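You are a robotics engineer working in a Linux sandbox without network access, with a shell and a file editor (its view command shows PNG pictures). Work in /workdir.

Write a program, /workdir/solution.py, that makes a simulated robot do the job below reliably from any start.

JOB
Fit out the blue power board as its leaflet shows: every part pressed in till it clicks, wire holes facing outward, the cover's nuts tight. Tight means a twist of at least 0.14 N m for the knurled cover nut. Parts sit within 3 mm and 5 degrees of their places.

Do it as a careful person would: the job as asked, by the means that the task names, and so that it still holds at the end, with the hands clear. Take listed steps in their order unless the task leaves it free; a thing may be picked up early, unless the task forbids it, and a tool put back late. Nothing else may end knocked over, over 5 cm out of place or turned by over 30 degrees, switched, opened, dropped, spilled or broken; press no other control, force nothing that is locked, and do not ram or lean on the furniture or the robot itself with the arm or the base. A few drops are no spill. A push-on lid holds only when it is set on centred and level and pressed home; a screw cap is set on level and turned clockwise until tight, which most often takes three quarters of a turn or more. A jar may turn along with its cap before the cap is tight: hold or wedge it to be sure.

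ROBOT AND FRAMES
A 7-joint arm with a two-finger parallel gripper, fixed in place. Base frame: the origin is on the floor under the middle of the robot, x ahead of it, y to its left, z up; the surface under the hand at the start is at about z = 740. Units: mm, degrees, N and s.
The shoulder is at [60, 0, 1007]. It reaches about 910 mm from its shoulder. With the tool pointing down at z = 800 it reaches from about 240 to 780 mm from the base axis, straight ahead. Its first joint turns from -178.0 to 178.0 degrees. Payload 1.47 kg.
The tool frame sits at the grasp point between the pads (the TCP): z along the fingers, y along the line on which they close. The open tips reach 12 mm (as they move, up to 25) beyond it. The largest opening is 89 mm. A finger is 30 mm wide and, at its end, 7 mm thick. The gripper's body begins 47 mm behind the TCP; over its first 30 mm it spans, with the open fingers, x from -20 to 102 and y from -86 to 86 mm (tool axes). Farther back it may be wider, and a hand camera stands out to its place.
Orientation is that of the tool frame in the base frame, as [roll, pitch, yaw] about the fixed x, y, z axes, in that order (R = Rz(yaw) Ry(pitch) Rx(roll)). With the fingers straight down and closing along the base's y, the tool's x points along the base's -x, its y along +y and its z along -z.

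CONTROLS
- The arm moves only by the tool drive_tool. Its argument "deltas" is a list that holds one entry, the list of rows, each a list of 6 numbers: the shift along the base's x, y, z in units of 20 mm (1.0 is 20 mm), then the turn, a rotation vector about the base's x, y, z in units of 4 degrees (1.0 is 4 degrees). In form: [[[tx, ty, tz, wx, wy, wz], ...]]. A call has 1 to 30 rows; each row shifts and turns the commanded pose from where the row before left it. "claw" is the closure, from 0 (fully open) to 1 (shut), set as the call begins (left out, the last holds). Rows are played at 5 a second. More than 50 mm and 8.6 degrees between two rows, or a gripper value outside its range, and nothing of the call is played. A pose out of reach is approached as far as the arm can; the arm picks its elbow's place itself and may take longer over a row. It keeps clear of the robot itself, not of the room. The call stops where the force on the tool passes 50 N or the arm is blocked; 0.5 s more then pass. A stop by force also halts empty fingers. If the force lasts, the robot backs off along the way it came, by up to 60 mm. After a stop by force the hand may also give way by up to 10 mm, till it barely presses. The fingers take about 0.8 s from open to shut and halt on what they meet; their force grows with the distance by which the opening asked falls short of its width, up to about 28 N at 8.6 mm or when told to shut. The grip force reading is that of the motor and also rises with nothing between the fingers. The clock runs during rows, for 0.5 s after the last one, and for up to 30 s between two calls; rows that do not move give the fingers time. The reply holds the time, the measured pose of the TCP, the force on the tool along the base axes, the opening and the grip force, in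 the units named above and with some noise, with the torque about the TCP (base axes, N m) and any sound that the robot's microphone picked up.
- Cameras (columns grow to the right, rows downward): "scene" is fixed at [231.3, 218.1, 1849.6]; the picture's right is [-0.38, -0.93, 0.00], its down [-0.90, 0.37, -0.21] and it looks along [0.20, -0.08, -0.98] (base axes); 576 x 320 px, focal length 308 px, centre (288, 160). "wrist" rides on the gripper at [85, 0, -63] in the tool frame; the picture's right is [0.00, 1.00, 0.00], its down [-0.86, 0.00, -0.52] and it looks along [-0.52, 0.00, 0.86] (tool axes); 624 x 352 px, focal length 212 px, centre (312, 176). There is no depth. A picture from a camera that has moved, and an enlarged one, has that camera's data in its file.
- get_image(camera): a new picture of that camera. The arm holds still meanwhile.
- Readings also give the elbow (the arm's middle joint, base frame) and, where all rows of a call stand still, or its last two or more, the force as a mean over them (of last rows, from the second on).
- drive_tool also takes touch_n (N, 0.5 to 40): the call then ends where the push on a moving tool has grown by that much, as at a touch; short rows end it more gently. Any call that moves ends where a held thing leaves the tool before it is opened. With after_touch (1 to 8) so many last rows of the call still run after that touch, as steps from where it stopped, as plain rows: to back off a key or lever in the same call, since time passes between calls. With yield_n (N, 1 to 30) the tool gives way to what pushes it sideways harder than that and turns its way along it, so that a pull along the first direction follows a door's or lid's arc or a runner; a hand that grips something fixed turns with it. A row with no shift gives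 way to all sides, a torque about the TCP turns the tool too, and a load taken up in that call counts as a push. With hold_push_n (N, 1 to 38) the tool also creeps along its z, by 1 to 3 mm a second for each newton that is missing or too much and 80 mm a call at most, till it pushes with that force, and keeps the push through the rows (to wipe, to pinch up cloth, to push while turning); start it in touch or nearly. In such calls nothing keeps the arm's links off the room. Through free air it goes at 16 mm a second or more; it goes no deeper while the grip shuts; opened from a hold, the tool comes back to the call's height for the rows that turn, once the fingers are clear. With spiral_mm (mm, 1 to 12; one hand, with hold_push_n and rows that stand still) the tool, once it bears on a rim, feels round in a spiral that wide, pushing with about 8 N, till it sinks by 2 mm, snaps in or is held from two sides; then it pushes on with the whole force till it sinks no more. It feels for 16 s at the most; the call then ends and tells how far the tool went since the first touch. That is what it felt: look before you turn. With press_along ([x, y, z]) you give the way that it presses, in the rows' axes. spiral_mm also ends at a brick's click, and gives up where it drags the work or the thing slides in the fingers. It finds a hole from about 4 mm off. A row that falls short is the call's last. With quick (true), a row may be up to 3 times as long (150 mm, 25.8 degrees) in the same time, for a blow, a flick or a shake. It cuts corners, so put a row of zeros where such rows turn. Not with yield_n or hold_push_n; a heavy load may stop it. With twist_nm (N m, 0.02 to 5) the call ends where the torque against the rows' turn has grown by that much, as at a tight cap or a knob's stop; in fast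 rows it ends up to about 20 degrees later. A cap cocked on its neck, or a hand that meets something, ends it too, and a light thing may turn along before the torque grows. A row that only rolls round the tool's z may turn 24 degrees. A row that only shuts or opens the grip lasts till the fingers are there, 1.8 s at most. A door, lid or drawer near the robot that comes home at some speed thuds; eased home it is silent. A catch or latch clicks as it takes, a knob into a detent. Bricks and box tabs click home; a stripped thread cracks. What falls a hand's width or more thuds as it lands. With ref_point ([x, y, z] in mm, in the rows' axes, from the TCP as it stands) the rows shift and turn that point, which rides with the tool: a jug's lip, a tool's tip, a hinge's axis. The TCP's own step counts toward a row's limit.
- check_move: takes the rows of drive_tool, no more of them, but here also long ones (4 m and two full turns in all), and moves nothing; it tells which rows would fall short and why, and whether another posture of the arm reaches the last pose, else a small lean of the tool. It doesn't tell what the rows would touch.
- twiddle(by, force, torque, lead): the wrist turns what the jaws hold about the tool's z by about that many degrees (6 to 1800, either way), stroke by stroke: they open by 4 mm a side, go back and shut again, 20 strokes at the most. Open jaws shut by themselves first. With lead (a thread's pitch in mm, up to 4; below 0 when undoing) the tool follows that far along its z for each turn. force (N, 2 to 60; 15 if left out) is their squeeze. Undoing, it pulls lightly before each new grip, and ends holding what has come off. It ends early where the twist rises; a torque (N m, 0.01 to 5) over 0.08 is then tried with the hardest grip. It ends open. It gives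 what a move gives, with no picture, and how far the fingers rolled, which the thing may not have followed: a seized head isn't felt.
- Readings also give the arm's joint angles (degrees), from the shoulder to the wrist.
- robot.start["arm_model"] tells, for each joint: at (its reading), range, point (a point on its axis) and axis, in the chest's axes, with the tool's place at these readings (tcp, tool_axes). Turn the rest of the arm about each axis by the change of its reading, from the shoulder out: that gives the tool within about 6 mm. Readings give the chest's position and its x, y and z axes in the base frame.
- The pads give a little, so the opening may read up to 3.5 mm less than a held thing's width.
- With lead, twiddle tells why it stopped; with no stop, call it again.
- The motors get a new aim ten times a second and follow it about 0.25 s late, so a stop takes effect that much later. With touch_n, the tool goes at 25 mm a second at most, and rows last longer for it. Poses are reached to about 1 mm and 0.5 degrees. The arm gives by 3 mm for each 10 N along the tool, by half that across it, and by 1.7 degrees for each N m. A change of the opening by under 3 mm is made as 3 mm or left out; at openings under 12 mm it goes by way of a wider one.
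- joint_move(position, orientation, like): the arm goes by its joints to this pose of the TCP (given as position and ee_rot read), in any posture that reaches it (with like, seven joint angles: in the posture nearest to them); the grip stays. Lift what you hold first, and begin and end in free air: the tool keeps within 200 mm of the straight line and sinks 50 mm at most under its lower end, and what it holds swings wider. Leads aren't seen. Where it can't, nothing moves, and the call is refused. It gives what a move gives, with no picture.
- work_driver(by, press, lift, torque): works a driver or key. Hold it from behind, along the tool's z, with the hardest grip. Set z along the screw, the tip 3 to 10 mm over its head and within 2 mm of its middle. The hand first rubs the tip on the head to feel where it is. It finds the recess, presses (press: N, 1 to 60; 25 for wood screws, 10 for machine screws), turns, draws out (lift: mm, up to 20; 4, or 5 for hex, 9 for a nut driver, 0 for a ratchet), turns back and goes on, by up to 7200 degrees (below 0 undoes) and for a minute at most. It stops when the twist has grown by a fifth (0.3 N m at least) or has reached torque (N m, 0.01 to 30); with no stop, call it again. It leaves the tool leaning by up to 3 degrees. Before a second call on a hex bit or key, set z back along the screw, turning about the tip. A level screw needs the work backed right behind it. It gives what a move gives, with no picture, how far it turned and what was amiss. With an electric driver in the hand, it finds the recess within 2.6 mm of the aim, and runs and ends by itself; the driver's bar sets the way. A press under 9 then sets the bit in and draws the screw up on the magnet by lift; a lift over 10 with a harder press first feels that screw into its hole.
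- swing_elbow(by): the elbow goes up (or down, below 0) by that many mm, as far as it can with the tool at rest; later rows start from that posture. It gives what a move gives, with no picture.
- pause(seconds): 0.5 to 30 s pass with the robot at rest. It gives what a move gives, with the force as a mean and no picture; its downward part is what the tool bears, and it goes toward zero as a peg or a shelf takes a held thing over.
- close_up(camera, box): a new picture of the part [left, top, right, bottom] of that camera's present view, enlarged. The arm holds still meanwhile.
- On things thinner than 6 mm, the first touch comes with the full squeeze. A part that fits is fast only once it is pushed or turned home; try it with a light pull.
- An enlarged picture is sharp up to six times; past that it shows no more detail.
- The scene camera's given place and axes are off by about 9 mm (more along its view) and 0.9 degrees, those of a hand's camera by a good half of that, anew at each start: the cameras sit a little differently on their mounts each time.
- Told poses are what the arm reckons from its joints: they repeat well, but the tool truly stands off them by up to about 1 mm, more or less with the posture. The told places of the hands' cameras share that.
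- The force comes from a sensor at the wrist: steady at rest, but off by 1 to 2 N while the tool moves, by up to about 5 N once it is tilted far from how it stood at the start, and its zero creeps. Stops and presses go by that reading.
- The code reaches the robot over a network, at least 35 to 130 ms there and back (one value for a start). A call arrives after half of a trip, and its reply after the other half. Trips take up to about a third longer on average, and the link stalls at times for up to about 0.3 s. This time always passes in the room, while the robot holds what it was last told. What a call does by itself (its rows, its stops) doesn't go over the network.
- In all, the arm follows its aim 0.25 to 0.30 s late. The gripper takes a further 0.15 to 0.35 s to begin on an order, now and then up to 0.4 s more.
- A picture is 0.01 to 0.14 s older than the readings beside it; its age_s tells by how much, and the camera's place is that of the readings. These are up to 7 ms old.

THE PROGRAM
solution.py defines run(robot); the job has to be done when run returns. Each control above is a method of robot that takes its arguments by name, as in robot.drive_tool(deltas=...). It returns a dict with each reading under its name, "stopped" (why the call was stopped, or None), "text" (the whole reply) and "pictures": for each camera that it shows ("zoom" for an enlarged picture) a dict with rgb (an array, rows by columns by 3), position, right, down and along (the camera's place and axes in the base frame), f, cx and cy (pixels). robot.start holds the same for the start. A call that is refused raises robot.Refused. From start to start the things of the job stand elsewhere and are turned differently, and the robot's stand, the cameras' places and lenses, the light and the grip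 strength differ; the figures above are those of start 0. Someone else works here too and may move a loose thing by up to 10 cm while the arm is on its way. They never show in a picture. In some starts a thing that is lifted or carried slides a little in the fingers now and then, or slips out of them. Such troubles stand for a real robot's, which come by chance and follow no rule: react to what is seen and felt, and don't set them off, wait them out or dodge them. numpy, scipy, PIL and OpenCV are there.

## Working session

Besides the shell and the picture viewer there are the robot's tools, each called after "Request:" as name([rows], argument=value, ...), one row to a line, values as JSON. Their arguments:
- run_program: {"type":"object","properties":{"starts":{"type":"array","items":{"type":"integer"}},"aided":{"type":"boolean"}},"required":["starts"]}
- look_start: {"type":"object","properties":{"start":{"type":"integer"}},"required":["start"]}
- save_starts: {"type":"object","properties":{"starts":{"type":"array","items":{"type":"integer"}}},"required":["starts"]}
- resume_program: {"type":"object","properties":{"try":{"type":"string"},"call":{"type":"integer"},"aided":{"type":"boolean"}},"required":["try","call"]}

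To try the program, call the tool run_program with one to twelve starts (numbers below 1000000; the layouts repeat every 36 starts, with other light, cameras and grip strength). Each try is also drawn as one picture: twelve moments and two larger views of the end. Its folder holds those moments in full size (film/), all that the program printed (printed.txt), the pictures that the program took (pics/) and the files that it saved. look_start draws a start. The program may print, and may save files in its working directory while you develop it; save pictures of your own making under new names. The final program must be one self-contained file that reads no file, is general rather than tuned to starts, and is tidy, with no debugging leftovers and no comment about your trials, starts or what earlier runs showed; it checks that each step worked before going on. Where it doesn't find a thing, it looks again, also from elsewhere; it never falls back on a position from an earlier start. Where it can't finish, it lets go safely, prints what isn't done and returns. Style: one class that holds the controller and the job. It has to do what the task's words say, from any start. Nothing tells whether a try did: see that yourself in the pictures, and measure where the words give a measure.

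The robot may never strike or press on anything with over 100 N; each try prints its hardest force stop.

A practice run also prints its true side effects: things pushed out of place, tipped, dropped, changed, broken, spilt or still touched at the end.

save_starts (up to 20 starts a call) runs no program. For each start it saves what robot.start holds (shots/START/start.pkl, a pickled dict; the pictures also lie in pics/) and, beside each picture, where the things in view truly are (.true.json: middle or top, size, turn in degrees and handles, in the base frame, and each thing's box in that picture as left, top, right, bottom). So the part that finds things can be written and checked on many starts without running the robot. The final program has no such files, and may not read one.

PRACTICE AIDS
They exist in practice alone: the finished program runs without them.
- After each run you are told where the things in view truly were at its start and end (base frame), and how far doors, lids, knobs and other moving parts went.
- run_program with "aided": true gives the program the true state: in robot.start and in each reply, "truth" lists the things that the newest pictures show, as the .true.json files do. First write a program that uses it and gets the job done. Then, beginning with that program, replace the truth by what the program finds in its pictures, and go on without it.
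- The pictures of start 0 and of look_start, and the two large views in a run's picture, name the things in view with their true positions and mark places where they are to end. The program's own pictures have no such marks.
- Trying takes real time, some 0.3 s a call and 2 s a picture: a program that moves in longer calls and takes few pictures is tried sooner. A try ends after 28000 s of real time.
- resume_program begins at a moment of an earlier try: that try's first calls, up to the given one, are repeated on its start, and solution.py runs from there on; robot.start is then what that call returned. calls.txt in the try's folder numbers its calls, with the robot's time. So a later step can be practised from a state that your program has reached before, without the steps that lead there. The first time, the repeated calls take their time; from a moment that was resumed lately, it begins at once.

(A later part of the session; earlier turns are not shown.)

```bash
cd /workdir && cat dev/src/e_search.py dev/src/f_arm.py
```

```text
# ---------------------------------------------------------------- searching for a part's pose

BINS = 8


def ridges(view):
    """The strength (0 to 1) and the doubled direction of the edges in a view."""
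    if not hasattr(view, "ridge"):
        tensor = [np.sum(a * b, 2) for a, b in ((view.dx, view.dx), (view.dy, view.dy), (view.dx, view.dy))]
        ridge = cv2.morphologyEx(np.sqrt(tensor[0] + tensor[1]), cv2.MORPH_TOPHAT, np.ones((7, 7), np.uint8))
        ridge = np.maximum(ridge - 2 * view.grain, 0)
        view.ridge, view.direction = ridge / (ridge + 0.012), np.arctan2(2 * tensor[2], tensor[0] - tensor[1])
    return np.where(view.explained, np.minimum(view.ridge, 0.3), view.ridge), view.direction


def make_patch(view, centre, radius, cell, colour):
    """The view about a point, one pixel to a cell (mm): the nearness of edges by direction, and the colour."""
    middle, depth = project(view, centre)
    zoom, half = view.f / depth * cell, int(radius / cell)
    low = np.clip(middle - half * zoom - 4, 0, view.size - 2).astype(int)
    high = np.clip(middle + half * zoom + 4, low + 2, view.size).astype(int)
    window = np.s_[low[1]:high[1], low[0]:high[0]]
    ridge, direction = (image[window] for image in ridges(view))
    warp = np.c_[np.eye(2) * zoom, middle - half * zoom - low]
    grow, step = np.ones((int(zoom / 2) * 2 + 1,) * 2, np.uint8), np.ones((3, 3), np.uint8)

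    def cut(image):
        return cv2.warpAffine(image.astype(np.float32), warp, (2 * half + 1,) * 2,
                              flags=cv2.INTER_LINEAR | cv2.WARP_INVERSE_MAP, borderValue=0.3)

    layers = []
    for k in range(BINS):
        layer = ridge * np.clip((np.cos(direction - 2 * np.pi * k / BINS) - 0.3) / 0.5, 0, 1)
        layer = cut(cv2.dilate(cv2.GaussianBlur(layer, (3, 3), 0.6), grow))
        near = cv2.dilate(layer, step)
        layers.append(np.maximum(layer, np.maximum(0.8 * near, 0.45 * cv2.dilate(near, step))))
    layers.append(cut(likeness(view, colour)[window]))
    return Record(view=view, layers=np.ravel(layers), middle=middle, zoom=zoom, half=half)


@lru_cache(maxsize=None)
def sphere_points(count):
    k = np.arange(count) + 0.5
    z, a = 1 - 2 * k / count, np.pi * (1 + 5 ** 0.5) * k
    return np.c_[np.sqrt(1 - z * z) * np.cos(a), np.sqrt(1 - z * z) * np.sin(a), z]


def edge_worth(shape, index, contour):
    kind = shape.kind[index]
    return shape.span[index] * np.where(kind == PIN, 1.3, np.where(contour, 1.0, 0.5))


def aspects(shape, count=56):
    """For many directions of view, a fixed number of the edge samples that show, with their worth."""
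    if not hasattr(shape, "aspects"):
        picks, worths = [], []
        for way in sphere_points(400):
            index, _, contour = seen_edges(shape, shape.middle + way * 200)
            total = np.cumsum(edge_worth(shape, index, contour))
            picks.append(index[np.searchsorted(total, (np.arange(count) + 0.5) / count * total[-1])])
            worths.append(total[-1])
        shape.aspects = np.array(picks), np.array(worths)
    return shape.aspects


def coarse_poses(patches, shape, rotations, places, keep):
    """Tries each rotation with the shape's middle at each place, and returns the best poses."""
    picks, worths = aspects(shape)
    centre, across = places.mean(0), np.swapaxes(rotations, 1, 2)
    total = np.zeros((len(rotations), len(places)), np.float32)
    for patch in patches:
        view, size = patch.view, 2 * patch.half + 1
        aspect = np.argmax(unit(view.camera[:3, 3] - centre) @ rotations @ sphere_points(400).T, 1)
        index = picks[aspect]
        points = centre + (shape.points[index] - shape.middle) @ across
        pixels = project(view, points)[0]
        way = project(view, points + shape.tangent[index] @ across)[0] - pixels
        layer = np.round((np.arctan2(way[..., 1], way[..., 0]) / np.pi + 0.5) * BINS).astype(int) % BINS
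        inner = project(view, centre + (shape.core - shape.middle) @ across)[0]
        shifts = np.round((project(view, places)[0] - project(view, centre)[0]) / patch.zoom).astype(int)
        shifts, which = np.unique(shifts[:, 1] * size + shifts[:, 0], return_inverse=True)
        means = []
        for spots, layers in ((pixels, layer), (inner, BINS)):
            cell = np.round((spots - patch.middle) / patch.zoom).astype(int) + patch.half
            cell = (layers * size + cell[..., 1]) * size + cell[..., 0]
            means.append(np.stack([patch.layers.take(cell + shift, mode="clip").mean(1) for shift in shifts], 1))
        total += ((means[0] - 0.3) * (worths[aspect] / worths.mean())[:, None] ** 0.5 + 0.5 * means[1])[:, which]
    lowest = ((shape.corners - shape.middle) @ rotations[:, 2].T).min(0)[:, None] + places[:, 2]
    total[lowest < TABLE - 1 - shape.radius / 10] = -9
    poses = []
    for flat in np.argsort(-total, axis=None)[:1500]:
        r, p = np.unravel_index(flat, total.shape)
        if all(length(places[p] - place) > shape.radius / 3 or np.trace(rotations[r] @ other.T) < 2.86
               for place, other in poses):
            poses.append((places[p], rotations[r]))
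            if len(poses) == keep:
                break
    return [pose(place - rotation @ shape.middle, rotation) for place, rotation in poses]


def edge_support(views, shape, frame, drift=None):
    """How well a pose explains the edges: a score to compare poses by, and the share that is found."""
    score, hit, whole = 0.0, 0.0, 1e-6
    for k, view in enumerate(views):
        found = find_edges(view, shape, frame if drift is None else shifted(frame, drift[k]), 0.7)
        match = found.strength * np.exp(-(found.offset / np.maximum(0.45, 1.2 * found.pixel)) ** 2)
        worth = edge_worth(shape, found.index, found.contour)
        hit, whole = hit + worth @ match, whole + worth.sum()
        if view.screens:
            match = np.where(sample(view.explained, project(view, found.points)[0]), np.minimum(match, 0.45), match)
        score += worth @ (match - 0.3)
    return score / len(views), hit / whole


def silhouette(view, hulls, frame):
    mask = np.zeros(view.bare.shape, np.uint8)
    for hull in hulls:
        paint(mask, view, carry(frame, hull), 1)
    return (mask > 0) & open_mask(view)


def rate(views, shape, colour, frame, drift):
    """A pose with its score, the share of its edges that show, and how much of it has the colour."""
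    score, share = edge_support(views, shape, frame, drift)
    fills = []
    for view, shift in zip(views, drift):
        body = silhouette(view, shape.hulls, shifted(frame, shift))
        area = np.sum(likeness(view, colour)[body] - 0.5)
        if shape.blades:
            area += np.sum(likeness(view, shape.metal)[silhouette(view, shape.blades, shifted(frame, shift)) & ~body] - 0.4)
        score += 0.6 * area * (project(view, frame[:3, 3])[1] / view.f) ** 2 / len(views)
        fills += [likeness(view, colour)[body].mean()] if body.any() else []
    sunk = TABLE - 1.5 - carry(frame, shape.corners)[:, 2].min()
    return Record(shape=shape, colour=colour, frame=frame, drift=drift, share=share, fill=np.mean(fills or 0),
                  score=score - shape.radius * max(0, sunk))


def refine(views, shape, colour, frame, reach=2.5, **options):
    frame, drift = fit_shape(views, shape, frame, (reach, 0.65 * reach, 0.4 * reach, 0.8, 0.5), **options)
    return rate(views, shape, colour, frame, drift)


@lru_cache(maxsize=None)
def rotations_of(alike, resting):
    """Rotations in which a part lies or stands flat, or all rotations."""
    ups = [Z, -Z, X, Y, -X, -Y] if resting else sphere_points(150)
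    if alike < 90:
        ups = [turn(Y * tilt)[:, 2] for tilt in range(0, 181, 90 if resting else 15)]
    elif alike == 180:
        ups = [up for up in ups if up[0] + 0.01 * up[1] >= 0]
    tilts = [aligning(up, Z) if up[2] > -0.999 else turn(X * 180) for up in ups]
    return np.array([turn(Z * yaw) @ tilt for tilt in tilts for yaw in range(0, 360, 10 if resting else 15)])


def grid_places(centre, radius, levels, step):
    line = np.arange(-int(radius / step), int(radius / step) + 1) * step
    return np.array([(centre[0] + a, centre[1] + b, z) for a in line for b in line for z in levels
                     if a * a + b * b <= radius * radius + 1])


def match_part(views, shape, colour, spot, radius, thorough=True):
    """The pose of a part, with its middle within radius of a spot, that fits the views best."""
    cell = shape.radius / 15
    low = min(np.ptp(shape.corners, axis=0)) / 2
    levels = TABLE + np.arange(low, shape.radius * 0.7 + 12 + max(0, spot[2] - TABLE - 16), 2.6 * cell)
    centre = np.r_[spot[:2], levels.mean()]
    patches = [make_patch(view, centre, radius + 1.5 * shape.radius + 15, cell, colour) for view in views]
    frames = coarse_poses(patches, shape, rotations_of(shape.alike, True), grid_places(centre, radius, levels, 2 * cell), 7)
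    best = max((refine(views, shape, colour, frame, 2.5 * cell) for frame in frames), key=lambda found: found.score)
    if thorough:
        middle = carry(best.frame, shape.middle)
        places = grid_places(middle, 3.2 * cell, middle[2] + np.array([-2, 0, 2]) * cell, 2 * cell)
        frames = coarse_poses(patches, shape, rotations_of(shape.alike, False), places, 6)
        best = max([best] + [refine(views, shape, colour, frame, 2.5 * cell) for frame in frames], key=lambda found: found.score)
    return best


def best_turn(views, found):
    """Tries a found part in the other rotations that give it nearly the same outline."""
    shape, middle = found.shape, found.shape.body.mean(0)
    swaps = [pose(middle - rotation @ middle, rotation) for rotation in Rotation.create_group("O").as_matrix()
             if np.allclose(np.abs(rotation) @ np.ptp(shape.body, axis=0), np.ptp(shape.body, axis=0), atol=3.1)
             and np.trace(rotation) < 2.9 and (shape.alike == 360 or rotation[2, 2] < 0.5)]
    others = [refine(views, shape, found.colour, found.frame @ swap, 2.0) for swap in swaps]
    ranked = sorted([found] + others, key=lambda other: -other.score)
    rivals = [other.score for other in ranked if gap(other.frame, ranked[0].frame)[1] > 45]
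    ranked[0].lead = ranked[0].score - max(rivals, default=-99)
    return ranked[0]


def shade_of(views, found):
    """A found part's own colour, in the palette's terms."""
    shades = []
    for view, shift in zip(views, found.drift):
        mask = silhouette(view, found.shape.hulls, shifted(found.frame, shift))
        if mask.sum() > 20:
            shades.append(np.r_[np.median(view.chroma[mask], 0), np.log(np.median(view.colour[mask].max(1)) / view.light)])
    return np.median(shades, 0) if shades else np.zeros(3)


def colour_gap(shade, colour):
    wanted = np.array(PALETTE[colour])
    paler = np.clip(shade[:2] @ wanted[:2] / max(wanted[:2] @ wanted[:2], 0.01), 0.75, 1.25)
    return np.hypot(length(shade[:2] - paler * wanted[:2]), (0.25 if wanted[:2] @ wanted[:2] > 0.01 else 0.5) * (shade[2] + 0.06 - wanted[2]))


# ---------------------------------------------------------------- the arm's kinematics

DOWN = np.diag([1.0, -1.0, -1.0])


def hand_down(yaw):
    """The fingers straight down, with the camera toward that bearing."""
    return turn(Z * yaw) @ DOWN


def bearing_of(point):
    return np.degrees(np.arctan2(point[..., 1], point[..., 0]))


def wrapped(angle):
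    return (angle + 180) % 360 - 180


def arm_record(start):
    model = start["arm_model"]
    chest = pose(start["chest position"], np.array(start["chest axes"], float).T)
    return Record(at=np.array(model["at"]), limits=np.array(model["range"]), points=carry(chest, model["point"]),
                  axes=unit(np.array(model["axis"]) @ chest[:3, :3].T),
                  tool=chest @ pose(model["tcp"], Rotation.from_matrix(np.array(model["tool_axes"]).T).as_matrix()))


def forward(arm, joints):
    """For rows of joint angles: the tool's poses, and each joint's point and axis."""
    frame, points, axes = np.tile(np.eye(4), (len(joints), 1, 1)), [], []
    for k in range(7):
        points.append(carry(frame, arm.points[k]))
        axes.append(frame[:, :3, :3] @ arm.axes[k])
        rotation = turn((joints[:, k, None] - arm.at[k]) * arm.axes[k])
        frame = frame @ pose(arm.points[k] - rotation @ arm.points[k], rotation)
    return frame @ arm.tool, np.stack(points, 1), np.stack(axes, 1)


def postures(arm, tools):
    """Joint angles with the elbow up for these tool poses, and which of them the arm takes with ease."""
    wrist = tools[:, :3, 3] - 247 * tools[:, :3, 2]
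    bearing = bearing_of(wrist)
    local = np.swapaxes(turn(Z * bearing[:, None]), 1, 2) @ tools[:, :3, :3]
    joints = np.tile([0.0, 0, 0, 125, 0, 55, 0], (len(tools), 1))
    joints[:, 0] = bearing
    joints[:, 6] = -np.degrees(np.arctan2(local[:, 1, 0] + local[:, 0, 1], local[:, 0, 0] - local[:, 1, 1]))
    freedom = np.array([1, 1, 0.02, 1, 0.6, 1, 1])
    for step in range(30):
        frame, points, axes = forward(arm, joints)
        twist = np.radians(turn_vector(tools[:, :3, :3] @ np.swapaxes(frame[:, :3, :3], 1, 2)))
        error = np.c_[tools[:, :3, 3] - frame[:, :3, 3], 200 * twist]
        if step == 29 or length(error).max() < 0.2:
            break
        rows = np.concatenate([np.cross(axes, frame[:, None, :3, 3] - points), 200 * axes], 2) * freedom[:, None]
        square = np.swapaxes(rows, 1, 2) @ rows + np.eye(6) * 150
        change = np.degrees(rows @ np.linalg.solve(square, error[..., None]))[..., 0] * freedom
        joints += change * np.minimum(1, 25 / (np.abs(change).max(1, keepdims=True) + 1e-9))
        joints[:, 3] = np.maximum(joints[:, 3], 30)
    joints[:, 6] = wrapped(joints[:, 6])
    room = np.minimum(joints - arm.limits[:, 0], arm.limits[:, 1] - joints).min(1)
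    return joints, (length(error) < 1.5) & (room > 5) & (np.abs(joints[:, 4]) < 110)


def bent_to(arm, joints, position):
    """The posture with the same wrist that has the TCP at this position."""
    joints = joints.copy()
    for _ in range(12):
        frame, points, axes = forward(arm, joints[None])
        rows = np.cross(axes[0], frame[0, :3, 3] - points[0])[[0, 1, 3]]
        change = np.linalg.solve(rows @ rows.T + np.eye(3) * 900, rows @ (position - frame[0, :3, 3]))
        joints[[0, 1, 3]] += np.clip(np.degrees(change), -15, 15)
        joints = np.clip(joints, arm.limits[:, 0] + 2, arm.limits[:, 1] - 2)
    return joints


def joint_route(arm, first, last, depth=3):
    """Postures that lead to the last one, so that the TCP keeps near an even arc round the base."""
    a, middle, b = forward(arm, np.array([first, (first + last) / 2, last]))[0][:, :3, 3]
    wanted = (a + b) / 2
    wanted[:2] *= (length(a[:2]) + length(b[:2])) / 2 / length(wanted[:2])
    if depth == 0 or length(middle - wanted) < 35 and middle[2] > wanted[2] - 12 and np.abs(last - first)[0] < 70:
        return [last]
    via = bent_to(arm, (first + last) / 2, wanted)
    return joint_route(arm, first, via, depth - 1) + joint_route(arm, via, last, depth - 1)


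def viewing_pose(mount, eye, point, yaw):
    """The tool's pose, with its camera side toward that bearing, that has the camera look at a point."""
    back = (eye - point) @ turn(Z * yaw)
    rotation = turn(Z * yaw) @ turn(Y * np.clip(np.degrees(np.arctan2(back[0], back[2])) - 26, -42, 45)) @ DOWN
    return pose(eye - rotation @ mount[:3, 3], rotation)


def survey_stations():
    """Camera places and the points that they look at, to and fro over the table."""
    rings = [(340, 440, (-50, -25, 0, 25, 50)), (490, 500, (46, 23, 0, -23, -46)),
             (630, 560, (-45, -27, -9, 9, 27, 45)), (780, 600, (36, 18, 0, -18, -36))]
    for reach, stand, bearings in rings:
        for bearing in bearings:
            way = turn(Z * bearing)[:, 0]
            eye = way * stand + Z * (TABLE + 335)
            eye[1] = np.clip(eye[1], -350, 350)
            yield eye, way * reach + Z * TABLE, bearing
```

```bash
cd /workdir && cat dev/src/g_world.py dev/src/g_x_match.py
```

```text
# ---------------------------------------------------------------- the table seen from above

CORNER, EXTENT = np.array([100.0, -720.0]), np.array([900.0, 1500.0])


def table_grid(cell, z):
    x, y = np.meshgrid(*[a + np.arange(0, b, cell) for a, b in zip(CORNER, EXTENT)], indexing="ij")
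    return np.stack([x, y, np.full(x.shape, z)], -1).astype(np.float32)


def mosaic(views, feature, cell, z):
    """The mean over the views of a feature's image on the level z, and how many views see each cell."""
    grid, total, count = table_grid(cell, z), None, 0
    for view in views:
        pixels, depth = project(view, grid)
        seen = (depth > 20) & ((pixels > 2) & (pixels < view.size - 3)).all(-1) & (sample(open_mask(view).astype(np.uint8), pixels) > 0)
        rows, columns = np.flatnonzero(seen.any(1)), np.flatnonzero(seen.any(0))
        image = np.atleast_3d(feature(view).astype(np.float32))
        total = np.zeros(grid.shape[:2] + image.shape[2:], np.float32) if total is None else total
        if seen.any():
            window = np.s_[rows[0]:rows[-1] + 1, columns[0]:columns[-1] + 1]
            values = [sample(image[..., k], pixels[window]) for k in range(image.shape[2])]
            total[window] += np.dstack(values) * seen[window][..., None]
        count = count + seen
    return total / np.maximum(count, 1).astype(np.float32)[..., None], count


def rectangles(image, cell, size, count):
    """The best places for a rectangle that is higher in this map than what lies around it."""
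    side = int(length(image.shape)) | 1
    best, found = np.full(image.shape, -9, np.float32), []
    yaws = np.zeros(image.shape)
    inner = np.round(np.array(size) / cell / 2).astype(int) * 2 - 1
    outer = inner + 2 * int(round(9 / cell)) + 2
    for yaw in range(0, 180, 2):
        spin = turn(Z * -yaw)[:2, :2]
        warp = np.c_[spin, side // 2 - spin @ image.shape / 2]
        turned = cv2.warpAffine(image.T, warp, (side, side), borderMode=cv2.BORDER_REPLICATE)
        sums = [cv2.boxFilter(turned, -1, (int(a), int(b)), normalize=False) for a, b in (inner, inner + 2, outer)]
        score = sums[0] / inner.prod() - (sums[2] - sums[1]) / (outer.prod() - (inner + 2).prod())
        score = cv2.warpAffine(score, warp, image.shape, flags=cv2.INTER_LINEAR | cv2.WARP_INVERSE_MAP).T
        yaws[score > best], best = yaw, np.maximum(best, score)
    for _ in range(count):
        i, j = np.unravel_index(np.argmax(best), best.shape)
        found.append((best[i, j], flat_pose(*(CORNER + np.array([i, j]) * cell), TABLE, yaws[i, j])))
        best[max(0, i - int(50 / cell)):i + int(50 / cell), max(0, j - int(50 / cell)):j + int(50 / cell)] = -9
    return found


def views_of(views, point, count, margin=15):
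    """Those views that show a point best: near, and from different sides."""
    showing = [view for view in views if in_sight(view, point[None], margin)[0]]
    showing.sort(key=lambda view: project(view, point)[1] / view.f * (2 - unit(view.camera[:3, 3] - point)[2]))
    return showing[:count]


FLAT = (9, 9, 1, 0.5, 0.5, 9)


def fit_fixture(views, shape, frame):
    """Fits the board or a tray, first by its outline: the pose, each view's drift, the share of edges found."""
    frame, _ = fit_shape(views, shape.plate, frame, (8, 6, 4, 3, 2), FLAT)
    frame, drift = fit_shape(views, shape, frame, (1.5, 1.2, 1, 0.7), FLAT, slack=0.7)
    return frame, drift, edge_support(views, shape, frame, drift)[1]


def find_fixture(views, filled, cell, shape):
    """The pose of the board or of a tray, or None; filled is the map of what isn't bare table."""
    best, least = None, 0.3
    for contrast, guess in rectangles(filled, cell, shape.size, 4):
        near = views_of(views, guess[:3, 3], 4, -30)
        for yaw in (0, 180) * bool(near and contrast > 0.6):
            frame, _, share = fit_fixture(near, shape, guess @ flat_pose(0, 0, 0, yaw))
            if share > least:
                best, least = frame, share
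    return best


def find_cover(views):
    """The cover's pose on the table, which looks a little warmer through it, or None."""
    maps, _ = mosaic(views, lambda view: np.dstack([view.tinge @ (1, -1) * view.bare, view.bare]), 3, TABLE + 9)
    clear = cv2.erode((maps[..., 1] > 0.9).astype(np.uint8), np.ones((3, 3), np.uint8))
    contrast, frame = rectangles((maps[..., 0] * clear).astype(np.float32), 3, (194, 36), 1)[0]
    return frame if contrast > 0.03 else None


def carve(views):
    """Heights above the table, in cells of 4 mm, of all that is neither bare table nor a known thing."""
    for view in views:
        known = (view.backdrop > 0) & ((view.backdrop != tone_of(None)) | (length(view.chroma) < 0.45))
        view.clear = cv2.morphologyEx((view.bare | known).astype(np.uint8), cv2.MORPH_OPEN, np.ones((5, 5), np.uint8))
    levels = (2, 10, 20, 30, 45, 65, 100, 150, 500)
    heights = solid = None
    for level, above in zip(levels, levels[1:]):
        share, count = mosaic(views, lambda view: view.clear, 4, TABLE + level)
        closed = share[..., 0] * count < 0.5
        if heights is None:
            heights, solid, doubtful = np.zeros(closed.shape, np.float32), closed, share[..., 0] < 0.95
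        solid = solid & closed
        heights[solid | closed & doubtful & (count > 0) & (level <= 30)] = above
    return heights


def bulky(heights):
    """Where a map of heights shows something far larger than any part."""
    labels, _ = ndimage.label(ndimage.binary_opening(heights > 0, np.ones((3, 3))))
    return (np.bincount(labels.ravel()) * 16 > 6000)[labels] & (labels > 0)


def peaks(image, shunned, least):
    """The highest places of a map with cells of 2 mm, as (value, point)."""
    smooth = cv2.GaussianBlur(image, (0, 0), 2)
    tops = (smooth >= ndimage.maximum_filter(smooth, 7)) & (image > least) & ~shunned
    found = [(image[i, j], np.r_[CORNER + np.array([i, j]) * 2, TABLE + 8]) for i, j in np.argwhere(tops)]
    return sorted(found, key=lambda peak: -peak[0])


def signs_of(view, colour):
    """Where a part of this colour may be. On a backdrop like it, its sharp edges and bright marks tell."""
    masked = view.backdrop == tone_of(colour)
    if not masked.any():
        return likeness(view, colour)
    strange = cv2.erode(masked.astype(np.uint8), np.ones((9, 9), np.uint8)) > 0
    bright = strange & (view.colour[..., 0] > 2 * np.median(view.colour[masked][:, 0]) + 10)
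    sharp = strange & (ridges(view)[0] > 0.6) & (cv2.dilate(view.explained, np.ones((5, 5), np.uint8)) == 0)
    marks = cv2.GaussianBlur((sharp + 3.0 * bright).astype(np.float32), (0, 0), 6)
    return np.where(masked, 0.75 * marks / (marks + 0.08), likeness(view, colour))


def plausible(found):
    """Whether a match is good enough; on a backdrop of the part's own colour only edges tell."""
    vivid = found.fill > 0.62 and tone_of(found.colour) != tone_of(None)
    return found.score > 25 and found.fill > 0.38 and found.share > (0.2 if vivid else 0.3 if 0.62 < found.fill < 0.9 else 0.38)


def take_stock(views, missing, known, shunned, least):
    """Looks for the missing parts where their signs pass least, away from the known ones, and gives
    each that it finds its pose. Shunned is a map, in cells of 4 mm, of where not to look."""
    colours = sorted({part.colour for part in missing})
    maps, _ = mosaic(views, lambda view: np.dstack([signs_of(view, colour) for colour in colours]), 2, TABLE + 8)
    maps = cv2.GaussianBlur(maps, (0, 0), 1.6).reshape(maps.shape)
    taken, scores, matches = [(part.shape, part.frame) for part in known], [], []
    for value, spot in peaks(maps.max(2), np.kron(shunned, np.ones((2, 2), bool)), least)[:10 + 3 * len(missing)]:
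        near = views_of(views, spot + Z * 14, 4)
        signs = dict(zip(colours, maps[tuple(((spot[:2] - CORNER) / 2).astype(int))]))
        kinds = {(id(part.shape), part.colour): part for part in missing if signs[part.colour] > 0.6 * value
                 and all(length(spot[:2] - place[:2]) > 15 for place in part.refuted)}
        if not near or not kinds or any(within(shape, frame, spot, 5) for shape, frame in taken):
            continue
        tried = {kind: match_part(near, part.shape, part.colour, spot,
                                  4 + part.shape.radius * (0.3 if value > 0.85 else 0.6), False) for kind, part in kinds.items()}
        best = max(tried.values(), key=lambda found: found.score)
        if best.fill > 0.3:
            best = max(best, match_part(near, best.shape, best.colour, carry(best.frame, best.shape.middle), 4), key=lambda found: found.score)
        tried[id(best.shape), best.colour] = best
        if not plausible(best) or any(within(shape, frame, carry(best.frame, best.shape.middle), 2) for shape, frame in taken):
            continue
        taken.append((best.shape, best.frame))
        shade = shade_of(near, best)
        row = [tried.get((id(part.shape), part.colour)) for part in missing]
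        scores.append([0 if found is None or found.score < 0.6 * best.score else
                       found.score * np.exp(-(colour_gap(shade, found.colour) / 0.3) ** 2) for found in row])
        matches.append(row)
    for i, j in zip(*linear_sum_assignment(np.reshape(scores, (-1, len(missing))), maximize=True)):
        if scores[i][j] > 5:
            missing[j].frame = matches[i][j].frame


def within(shape, frame, point, margin):
    local = carry(inverse(frame), point)
    return bool((local > shape.corners.min(0) - margin).all() and (local < shape.corners.max(0) + margin).all())


# ---------------------------------------------------------------- a close look at things

def same_place(fixture, frame):
    """Whether a new pose of the board or a tray is the old one; a tray's is taken either way round."""
    off, turned = gap(fixture.frame, frame)
    return off < 5 and min(turned, 180 - turned) < 3


def still_there(views, part, frame):
    near = views_of(views, carry(frame, part.shape.middle) + Z * 14, 4)
    if not near:
        return False
    found = refine(near, part.shape, part.colour, frame, spread=(3, 3, 1, 3, 3, 3))
    return plausible(found) and gap(found.frame, frame)[0] < 5


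def leaning(frame):
    """Whether the buzzer leans on the table, on its rim and both pins."""
    return 20 < angle_between(frame[:3, 2], Z) < 38 and frame[2, 3] < TABLE + 7.5


def match_closely(views, part, spot):
    """A part's pose near a spot, or None."""
    shape = part.shape
    found = max(refine(views, shape, part.colour, part.frame), match_part(views, shape, part.colour, spot, 11),
                key=lambda found: found.score)
    found = best_turn(views, found)
    found = refine(views, shape, part.colour, found.frame, 1.2)
    if shape is BUZZER and leaning(found.frame):
        axis = found.frame[:3, 2]
        pins = unit(np.cross(axis, Z))
        found.frame = pose(found.frame[:3, 3], np.c_[pins, np.cross(axis, pins), axis])
    return found if found.share > 0.3 and found.fill > 0.4 and found.score > 20 else None


def true_identity(views, part, found, others):
    """Which of the parts that look alike a found one is, and its match as that one."""
    best = part, found
    if any(part.shape is shape for shape in TERMINALS.values()):
        for other in others:
            more = (other.shape.body[1, 0] - part.shape.body[1, 0]) * (other.colour == part.colour)
            for way in (-1, 1) * bool(1 < abs(more) < 6):
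                rival = refine(views, other.shape, other.colour, found.frame @ pose(X * way * more))
                if rival.score > best[1].score + 8:
                    best = other, rival
        return best
    shade = shade_of(views, found)
    alike = [other for other in others if other.shape is part.shape]
    return min(alike, key=lambda other: colour_gap(shade, other.colour) - 0.15 * (other is part)), found


def match_cover(views, frame):
    """The cover's pose on the table, or None."""
    fits = [fit_shape(views, COVER, frame @ flat_pose(x, y, 0, yaw), (4, 3, 2, 1.2, 0.8), (5, 5, 0.3, 0.2, 0.2, 5))
            for x, y, yaw in ((0, 0, 0), (4, 0, 0), (-4, 0, 0), (0, 3, 0), (0, -3, 0), (0, 0, 3), (0, 0, -3))]
    frame, drift = max(fits, key=lambda fit: edge_support(views, COVER, *fit)[0])
    share = edge_support(views, COVER, frame, drift)[1]
    return Record(frame=frame, share=share) if share > 0.15 else None


def last_change(view, part):
    """The level shift and turn of a part that a view from the grasp's posture shows; None if it is gone."""
    shape, middle = part.shape, carry(part.frame, part.shape.middle)
    frame, _ = fit_shape([view], shape, part.frame, (2.5, 1.6, 1, 0.7, 0.5), (1.5, 1.5, 0.3, 0.7, 0.7, 2))
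    if shape is COVER:
        return np.eye(4) if edge_support([view], shape, frame)[1] > 0.1 else None
    found = rate([view], shape, part.colour, frame, np.zeros((1, 3)))
    way = (carry(frame, shape.middle) - middle) * (1, 1, 0)
    if found.share < 0.2 or 0 < found.fill < 0.35 or length(way) > 3.5:
        return None
    spin = turn(Z * turn_vector(frame[:3, :3] @ part.frame[:3, :3].T)[2] * (not shape.radial))
    return pose(middle + way - spin @ middle, spin)


def match_held(views, shape, held):
    """A held part's pose in the tool's frame, and the share of its edges that show."""
    tool, fits = views[0].tool, []
    down = -tool[2, :3] * (1, 0, 1)
    spread = (0.8 + 2 * abs(down[0]) + 2 * (shape is COVER), 0.4, 2.5, 1.5, 6, 1.5)
    pivot = Z * (carry(held, shape.middle)[2])
    for slide in (0, 2.5, 5, 8):
        for tilt in (0, -3, 3) if shape is COVER else (0, -9, 9):
            start = tool @ pose(pivot + down * slide, turn(Y * tilt)) @ pose(-pivot) @ held
            frame, _ = fit_shape(views, shape, start, (2, 1.4, 1, 0.7, 0.5, 0.4), spread, tool[:3, :3], 0.05)
            score, share = edge_support(views, shape, frame)
            off, turned = gap(frame, tool @ held)
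            fits.append((score - 0.4 * off - 0.2 * turned, inverse(tool) @ frame, share))
    return max(fits, key=lambda fit: fit[0])[1:]


def match_seated(view, shape, seat):
    """A part's pose against its seat, or None if it isn't in it."""
    fits = [fit_shape([view], shape, shifted(seat, Z * up), (2, 1.5, 1, 0.7, 0.5), (0.3, 0.3, 4, 2, 2, 2))[0] for up in (0, 3, 6)]
    frame = max(fits, key=lambda frame: edge_support([view], shape, frame)[0])
    return inverse(seat) @ frame if edge_support([view], shape, frame)[1] > 0.25 else None
```

```bash
cd /workdir && cat dev/src/h_plan.py
```

```text
# ---------------------------------------------------------------- what stands in the way

def skin(shape):
    """Points all over a shape, with the space about its pins and the lead-ins of its sockets."""
    if not hasattr(shape, "skin"):
        boxes = shape.boxes.copy()
        boxes[:, 1, 2] = np.maximum(boxes[:, 1, 2], 0)
        if hasattr(shape, "plate"):
            boxes[:, 0, 2] = boxes[:, 1, 2] = boxes[:, 1, 2] + 1.5 * (boxes[:, 1, 2] > 10)
        shape.skin = np.vstack([box_points(box, 0.7) for box in boxes])
    return shape.skin


def cells(heights, points):
    scale = heights.shape[0] / EXTENT[0]
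    return tuple(np.clip(((points[..., k] - CORNER[k]) * scale + 0.5).astype(np.int32), 0, heights.shape[k] - 1)
                 for k in range(2))


def widened(heights, reach):
    return cv2.dilate(heights, cv2.getStructuringElement(cv2.MORPH_ELLIPSE, (2 * reach + 1,) * 2))


def footprint(things, margin):
    """Where these things stand, in cells of 4 mm."""
    mask = np.zeros((EXTENT / 4).astype(int), np.uint8)
    for thing in things:
        mask[cells(mask, carry(thing.frame, skin(thing.shape)))] = 1
    return widened(mask, margin // 4) > 0


def strangers(heights, things):
    """What of the carved heights is no known thing's fringe. What has no back to be seen is the
    leaflet, which leans away, or a wall; the rest is low kit."""
    solid = (heights > 0) & ~footprint(things, 8) & (bulky(heights) | ~footprint(things, 16))
    solid = ndimage.binary_opening(solid, np.ones((3, 3)))
    closed = ndimage.binary_closing(np.pad(solid, 4, mode="edge"), np.ones((7, 7)))[4:-4, 4:-4]
    behind = np.cumsum(np.logical_and.accumulate(closed[::-1], 0)[::-1], 0)
    beside = np.logical_and.accumulate(closed[:, ::-1], 1)[:, ::-1] & (table_grid(4, 0)[..., 1] > 450)
    heights = np.where(behind, 8 + 8.5 * behind, np.minimum(heights, 36) * solid)
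    return np.where(beside, 600, heights).astype(np.float32)


def make_terrain(things, foreign):
    """Heights above the table: as they are, and widened for fingers, hand and arm to keep away by."""
    grid = table_grid(4, TABLE)
    before = (grid[..., 0] < 290) & (np.abs(grid[..., 1]) < 450) & bulky(foreign)
    fine = np.roll(np.kron(foreign * ~before, np.ones((4, 4), np.float32)), (-2, -2), (0, 1))
    for thing in things:
        points = carry(thing.frame, skin(thing.shape))
        np.maximum.at(fine, cells(fine, points), (points[:, 2] - TABLE).astype(np.float32))
    coarse = widened(fine, 2)[::4, ::4].copy()
    return Record(fine=fine, snug=widened(fine, 1), roomy=widened(fine, 4), wide=widened(coarse, 4),
                  arm=widened(coarse, 15), room=4 * ndimage.distance_transform_edt((coarse == 0) & ~before))


def clearance(heights, points):
    """How high the lowest of these points (the last axis but one) is above a map of heights."""
    return (points[..., 2] - TABLE - heights[cells(heights, points)]).min(-1)


def hand_room(terrain, tools, openings, fingers="snug"):
    """How high the hand is above what is under it, at any of these openings."""
    room = np.inf
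    for opening in openings:
        tips, rest = hand_points(round(opening))
        room = np.minimum(room, clearance(getattr(terrain, fingers), carry(tools, tips)))
    return np.minimum(room, clearance(terrain.roomy, carry(tools, rest)) - 3)


def reachable(arm, terrain, tools):
    """The postures for these tool poses, and which of them the arm can take clear of everything."""
    joints, good = postures(arm, tools)
    return joints, good & (arm_room(arm, terrain, joints) > 0)


def arm_room(arm, terrain, joints):
    points = forward(arm, joints)[1]
    forearm = points[:, 5, None] + np.linspace(0, 1, 5)[:, None] * (points[:, 3] - points[:, 5])[:, None]
    return clearance(terrain.arm, forearm) - 60


# ---------------------------------------------------------------- grasps

FIT, STAND, LAY, FETCH = range(4)
STEEPEST, PAD = 66, 15.0


def bearing_spots(shape, frame, closing):
    """Points of a part's body that the pads may bear on, and the width of a patch of them all."""
    low, high = shape.body
    way = closing @ frame[:3, :3]
    if shape.radial and abs(way[2]) < 0.5:
        return np.linspace(Z * low[2], Z * high[2], 25), high[2] - low[2]
    across = np.argmax(np.abs(way))
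    steps = (np.mgrid[:9, :9].reshape(2, -1).T - 4) / 9 * (0.5 if across == 2 else 1)
    spots = np.insert(steps, across, 0, 1) * (high - low)
    return spots + (low + high) / 2, np.sqrt(np.prod(np.delete(np.ptp(spots, axis=0), across))) * 9 / 8


def jaw_options(part):
    """Ways to close the jaws on a part: the direction, the part's pose once they have squared it,
    the corners that they have to span, and a cost."""
    shape, frame = part.shape, part.frame
    body, middle = box_corners(shape.body), carry(frame, shape.body.mean(0))
    if shape.radial:
        level = unit(np.cross(frame[:3, 2], Z + 0.001 * X))
        for angle in range(0, 180, 15):
            closing = turn(frame[:3, 2] * angle) @ level
            if abs(closing[2]) < 0.55:
                yield closing, frame, shape.hulls[0], 3 * abs(closing[2])
    for k in (2,) if shape.radial else (1,) if shape is COVER else (0, 1, 2):
        axis, corners, cost = frame[:3, k], shape.corners if k == 2 else body, 5.0 * (k == 2)
        slope = abs(90 - angle_between(axis, Z))
        if 3 < slope < 42:
            yield axis, frame, corners, cost + slope / 25
        for skew in (0, -14, 14, -28, 28)[:1 if shape is COVER else 5] * bool(slope < (52 if shape is FUSE else 25)):
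            closing = turn(Z * skew) @ unit(axis * (1, 1, 0))
            spin = aligning(axis, closing)
            yield (closing, pose(middle - spin @ middle, spin) @ frame, corners,
                   cost + (slope > 3) * (0.5 + slope / 30) + abs(skew) / 6)


def grasp_rotations(closing, axis):
    """The tool's rotations with its jaws along closing, and the way up between its pads."""
    up = unit(Z - closing * closing[2])
    side = np.cross(closing, up)
    along = np.degrees(np.arctan2(axis @ side, axis @ up))
    backs = [np.cos(a) * up + np.sin(a) * side for a in np.radians(np.r_[-65:66:5, along])]
    return up, side, np.array([np.c_[np.cross(back, jaws), jaws, -back] for back in backs
                               if angle_between(back, Z) < STEEPEST for jaws in (closing, -closing)])


@lru_cache(maxsize=256)
def hand_corners(opening):
    return np.vstack([box_corners(box) for box in list(hand_boxes(opening)) + HAND_REAR])


def resting_ways(shape, held, width):
    """How a part can be put down from these holds, which differ by shifts only: the purpose, the side
    that is then up, their costs, and from which of them the hand gets it near enough to the table."""
    sides = [unit(-held[0, 2, :3] * (1, 1, 0) + 1e-6 * X)] if shape.radial else [X, -X, Y, -Y][:2 if shape is FUSE else 4]
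    corners = hand_corners(round(width))
    for purpose, up in [(STAND, Z)] + [(LAY, side) for side in sides] + [(FETCH, -Z)]:
        way = held[0, :3, :3] @ up
        tilt = angle_between(way, -Z)
        if tilt < 56 and abs(way[1]) < 0.3:
            room = (corners @ way - 4 * (corners[:, 2] < -20)).min() - held[:, :3, 3] @ way - (shape.corners @ up).min()
            fall = np.maximum(0, (1.2 if shape is not FUSE else -5.5 if purpose == STAND else 0) - room)
            yield purpose, up, 4.5 * purpose + max(0, tilt - 30) / 12 + fall / 2, fall < (11 if purpose == LAY else 0.5)


def fitting(shape, held, width):
    """From which holds a part can be pressed in from above."""
    tips = carry(inverse(held), [(side * PAD, 0, tip_of(width)) for side in (-1, 1)])
    return (angle_between(held[..., :3, 2], -Z) < 13) & (tips[..., 2].min(-1) > (2.5 if shape.pins else 1.8))


def grasps_of(part, arm, terrain):
    """The ways to take a part that seem clear of the terrain, in bundles that differ by shifts only."""
    shape = part.shape
    for closing, squared, corners, cost in jaw_options(part):
        reach = carry(part.frame, corners) @ closing
        width, centre = np.ptp(carry(squared, corners) @ closing), carry(squared, shape.body.mean(0))
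        centre = centre + closing * ((reach.min() + reach.max()) / 2 - centre @ closing)
        spots, patch = bearing_spots(shape, squared, closing)
        spots, tip = carry(squared, spots), tip_of(width)
        up, side, rotations = grasp_rotations(closing, squared[:3, 2])
        within_reach = reachable(arm, terrain, pose(centre - rotations[:, :, 2] * tip, rotations))[1]
        top, depths = (spots @ up).max(), np.array([4.5, 7.5, 10, 13, 17, 21.0])
        offsets = np.arange(-16, 16.1, 2)
        for rotation in rotations[within_reach]:
            drop = PAD * abs(rotation[:, 0] @ up)
            deepest = pose(centre + offsets[:, None] * side + up * (top - depths[-1] + drop - centre @ up)
                           - rotation[:, 2] * tip, rotation)
            for play, fingers, dear in ((10, "roomy", 0), (9, "snug", 0.8), (4.5, "snug", 2.0)):
                opening = np.ptp(reach) + play
                lift = (0.6 - hand_room(terrain, deepest, (width, opening), fingers)) / up[2]
                lifts = np.maximum(lift[:, None], depths[-1] - depths)
                tools = shifted(deepest[:, None], lifts[..., None] * up)
                local = (spots - tools[..., None, :3, 3]) @ rotation
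                inset = 2.5 if len(spots) == 25 else 0
                borne = (np.abs(local[..., 0]) < PAD - inset) & (local[..., 2] < tip - 0.3 - inset * drop / PAD)
                size = patch * borne.mean(-1) ** (1 if inset else 0.5)
                aside = np.abs(np.sum(borne * (local[..., 0] - local[..., 0].mean(-1, keepdims=True)), -1)
                               / np.maximum(borne.sum(-1), 1))
                costs = (cost + dear + 14 / np.maximum(size, 0.1) + 0.08 * aside + 0.02 * np.abs(local[..., 0].mean(-1))
                         + 0.5 * (lift[:, None] > lifts - 0.1) + max(0, angle_between(rotation[:, 2], -Z) - 58) / 8)
                fresh = np.diff(lifts, prepend=99) < -0.5
                good = (size > 3.2) & fresh & (local[..., 2].min(-1) > tip - 36)
                if good.any():
                    yield Record(tools=tools[good], costs=costs[good], squared=squared, width=width, opening=opening,
                                 up=up, fingers=fingers)
                if lift.min() < 1:
                    break


def seats_of(part, board):
    """The poses in which a part is fitted."""
    yaws = range(0, 360, 30 if part.shape is NUT else part.shape.alike)
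    return np.array([board.frame @ part.seat @ flat_pose(0, 0, 0, yaw) for yaw in yaws])


def pockets_of(fixtures, terrain):
    """Poses of a fuse over the free pockets that are long enough to stand it in; the trays' come first."""
    board, tray = fixtures[:2]
    places = [(tray, (*POCKETS[poles], POCKET_TOP)) for poles in (4, 5, 6)]
    places += [(board, TERMINAL_SEATS[poles]) for poles in (4, 5, 6)]
    frames = [fixture.frame @ flat_pose(*place, yaw) for fixture, place in places for yaw in (90, -90)]
    return np.array([frame for frame in frames if clearance(terrain.roomy, carry(frame, box_points(
        block(0, 0, 2.5, 2.5, 28, 30), 3))) > 0]).reshape(-1, 4, 4)


def cheapest(arm, terrain, joints, tools, costs, count=150):
    """The index of the tool pose that costs least, the way there included, among those within reach."""
    order = np.argsort(costs)
    for first in range(0, min(len(order), 6 * count), count):
        batch = order[first:first + count]
        there, good = reachable(arm, terrain, np.concatenate([tools[batch], shifted(tools[batch], Z * 60)]))
        good = good.reshape(2, -1).all(0)
        if good.any():
            total = costs[batch] + np.abs(there[:len(batch)] - joints).max(1) / 120 + strain(arm, there[:len(batch)])
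            return batch[np.argmin(np.where(good, total, np.inf))]
    return None


def strain(arm, joints):
    """A cost for postures near the ends of the joints' ranges."""
    return np.maximum(0, 1 - np.minimum(joints - arm.limits[:, 0], arm.limits[:, 1] - joints).min(1) / 20)


def seat_for(scene, part, held, width):
    """The pose in which to fit a part that is held so, or None."""
    if not fitting(part.shape, held, width):
        return None
    frames = seats_of(part, scene.fixtures[0])
    tools = frames @ inverse(held)
    good = hand_room(scene.terrain, tools, (width, width + 5)) > (0.8 if part.shape.pins else -6)
    costs = 1.0 * (hand_room(scene.terrain, tools, (width, width + 6), "roomy") < 1)
    best = cheapest(scene.arm, scene.terrain, scene.joints, tools[good], costs[good])
    return None if best is None else frames[good][best]


def pocket_for(scene, held, width):
    """The pose in which to let a held fuse go over a pocket, as low as the hand allows, or None."""
    frames = pockets_of(scene.fixtures, scene.terrain)
    lift = np.maximum(-1.0, 1.5 - hand_room(scene.terrain, frames @ inverse(held), (width, width + 8)))
    frames = shifted(frames, lift[:, None] * Z)[lift < 5]
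    costs = 0.3 * lift[lift < 5] + 0.25 * np.arange(len(frames))
    best = cheapest(scene.arm, scene.terrain, scene.joints, frames @ inverse(held), costs)
    return None if best is None else frames[best]


def free_spots(scene, count=20):
    """Places on the bare table with room about them, each with a cost."""
    grid = table_grid(4, TABLE)
    costs = np.maximum(0, 130 - scene.terrain.room) / 25 + np.abs(length(grid[..., :2]) - 470) / 60
    costs += 99 * (scene.terrain.room < 36) + length(grid - scene.fixtures[0].frame[:3, 3]) / 300
    spots = []
    for _ in range(count):
        best = np.unravel_index(np.argmin(costs), costs.shape)
        spots.append((grid[best].astype(float), costs[best]))
        costs[length(grid - grid[best]) < 45] = 999
    return [spot for spot in spots if spot[1] < 99]


def next_grasps(shape, frames, up):
    """For a part at rest with this side up: the tool's poses that would bring it nearer to upright."""
    centres = carry(frames, shape.body.mean(0))
    ways = [Z] if abs(up[2]) < 0.5 else [X, -X, Y, -Y]
    tools = []
    for way in ways:
        outward = frames[:, :3, :3] @ way
        back = unit(outward + Z * (0.58 if up[2] < 0.5 else 1.8))
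        jaws = unit(np.cross(outward, Z))
        tools.append(pose(centres + back * 22 + Z * 14, np.stack([np.cross(back, jaws), jaws, -back], -1)))
    return np.stack(tools, 1)


def place_for(scene, shape, held, width, up):
    """The pose in which to set a held part down on the table with this side up, or None."""
    rest = pose(Z * -(shape.corners @ up).min(), aligning(up, Z) if up[2] > -0.99 else turn(X * 180))
    rest[:2, 3] -= carry(rest, shape.middle)[:2]
    places = [(flat_pose(*spot, yaw) @ rest, cost) for spot, cost in free_spots(scene) for yaw in range(0, 360, 20)]
    if not places:
        return None
    frames, costs = map(np.array, zip(*places))
    lift = np.maximum(0, -hand_room(scene.terrain, frames @ inverse(held), (width, width + 10), "roomy"))
    good = lift < min(lift.min(), 13) + 0.5
    frames = shifted(frames, lift[:, None] * Z)
    if up[2] < 0.5:
        ahead = next_grasps(shape, frames[good], up)
        tools = ahead.reshape(-1, 4, 4)
        joints, fine = reachable(scene.arm, scene.terrain, tools)
        fine &= hand_room(scene.terrain, tools, (width + 10,), "roomy") > 0
        costs[good] += np.where(fine, 2 * strain(scene.arm, joints), 20).reshape(ahead.shape[:2]).min(1, initial=20)
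    best = cheapest(scene.arm, scene.terrain, scene.joints, frames[good] @ inverse(held), costs[good])
    return None if best is None else frames[good][best]


def choose_grasp(scene, part, to_fit=True):
    """The grasp that brings a part nearest to being fitted, or None."""
    shape, choices = part.shape, []
    for bundle in grasps_of(part, scene.arm, scene.terrain):
        held = inverse(bundle.tools) @ bundle.squared
        costs = bundle.costs + sum(3.0 for failed in part.failed if gap(failed, bundle.tools[0])[1] < 25)
        ways = list(resting_ways(shape, held, bundle.width))
        ways.append((FIT, Z, angle_between(held[0, :3, 2], -Z) / 3, fitting(shape, held, bundle.width) & to_fit))
        for purpose, _, cost, good in ways:
            total = costs + cost
            best = np.flatnonzero(good)[np.argsort(total[good])][:30 if purpose == FIT else 3]
            choices += [(total[k], purpose, bundle, bundle.tools[k], held[k]) for k in best]
    for cost, purpose, bundle, tool, held in sorted(choices, key=lambda choice: choice[0])[:1500]:
        path = shifted(tool, np.array([0, 6, 12, 24, 40])[:, None] * bundle.up)
        if (hand_room(scene.terrain, path, (bundle.opening,), bundle.fingers).min() < 0
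                or purpose == FIT and seat_for(scene, part, held, bundle.width) is None
                or purpose == STAND and shape is FUSE and pocket_for(scene, held, bundle.width) is None):
            continue
        if reachable(scene.arm, scene.terrain, path[::4])[1].all():
            return Record(tool=tool, held=held, purpose=purpose, cost=cost, width=bundle.width, opening=bundle.opening,
                          up=bundle.up)
    return None


def on_support(shape, frame, terrain):
    """A pose that was seen to sink into the table or a tray's floor, raised onto it."""
    corners = carry(frame, np.vstack(shape.hulls + [shape.corners[shape.corners[:, 2] < 0]]))
    floor = TABLE + np.minimum(-widened(-terrain.fine, 3)[cells(terrain.fine, corners)], TRAY_TOP)
    return shifted(frame, Z * max(0, (floor - corners[:, 2]).max()))


# ---------------------------------------------------------------- viewpoints and routes

def in_the_open(terrain, tools, opening, load=None):
    """How high the hand, and the points of what it carries, are above all that is near them."""
    points = hand_points(round(opening))[1][::2]
    points = np.vstack([points, hand_corners(round(opening))] + ([] if load is None else [load]))
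    return clearance(terrain.wide, carry(tools, points))


def viewpoints(scene, mount, point, radius, distance, count):
    """Tool poses from which the camera sees a ball about a point from different sides."""
    ways = np.array([turn(Z * azimuth) @ turn(Y * polar)[:, 2] for polar in (12, 32, 46) for azimuth in range(0, 360, 30)])
    spans = np.arange(radius, distance, 3.0)
    hidden_by = -clearance(scene.terrain.snug, point + spans[:, None] * ways[:, None])
    tools, looks, costs = [], [], []
    for way, blocked in zip(ways, hidden_by):
        for yaw in (0, 60, -60, 120, -120, 180):
            for far in (1, 1.3):
                tool = viewing_pose(mount, point + way * distance * far, point, bearing_of(point) + yaw)
                x, y, z = carry(inverse(tool @ mount), point)
                eyes = carry(inverse(tool), point + 0.8 * radius * sphere_points(12))
                if abs(x) < 0.75 * z and -0.6 * z < y < 0.3 * z and not hidden(eyes, mount[:3, 3], hand_boxes(88.8)).any():
                    tools.append(tool), looks.append(way)
                    costs.append(np.clip(blocked + 3, 0, 9) / 3 + 3 * (far - 1) + abs(x / z) / 2)
    tools, looks, costs = map(np.array, (tools, looks, costs))
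    joints, good = reachable(scene.arm, scene.terrain, tools)
    good &= in_the_open(scene.terrain, tools, 88.8) > 25
    chosen, last, spread = [], scene.joints, np.full(len(tools), 48.0)
    for _ in range(count * good.any()):
        total = costs + strain(scene.arm, joints) + np.abs(joints - last).max(1) / 130 - spread / 12
        best = np.argmin(np.where(good, total - (not chosen) * (looks[:, 2] < 0.9), np.inf))
        chosen.append(tools[best])
        last, spread = joints[best], np.minimum(spread, angle_between(looks, looks[best]))
    return chosen


def way_out(scene, tool, opening, load, height):
    """Tool poses that lead up to a height and then away from tall things, ending in the open."""
    above = shifted(tool, Z * max(0, TABLE + height - carry(tool, np.vstack([hand_corners(round(opening)), load]))[:, 2].min()))
    inward = unit((np.array([430, 0, 0]) - above[:3, 3]) * (1, 1, 0))
    tries = shifted(above, np.array([inward * far + Z * up for far in (0, 25, 50, 90, 140) for up in (0, 30)]))
    room = np.minimum(in_the_open(scene.terrain, tries, opening, load) - 15, 0) - 99 * ~reachable(scene.arm, scene.terrain, tries)[1]
    return [above, tries[np.argmax(room)]]


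def route_to(scene, target, opening, load):
    """Postures that lead from the arm's present one to a pose in the open, clear of everything."""
    arm, last, best = scene.arm, postures(scene.arm, target[None])[0][0], (-np.inf, None)
    ends = forward(arm, np.array([scene.joints, last]))[0][:, :3, 3]
    for inward, up in ((0, 0), (40, 50), (100, 120), (170, 220)):
        stops = [bent_to(arm, joints, end * np.r_[[max(1 - inward / length(end[:2]), min(1, 380 / length(end[:2])))] * 2, 1] + Z * up)
                 for joints, end in zip((scene.joints, last), ends)] * bool(up)
        route = [scene.joints]
        for stop in stops + [last]:
            route += joint_route(arm, route[-1], stop)
        path = np.vstack([np.linspace(a, b, int(np.abs(b - a).max() / 4) + 2) for a, b in zip(route, route[1:])])
        room = min(in_the_open(scene.terrain, forward(arm, path)[0], opening, load).min(), arm_room(arm, scene.terrain, path).min() + 20)
        best = max(best, (room, route[1:]), key=lambda pair: pair[0])
        if room > 10:
            break
    return best[1]
```

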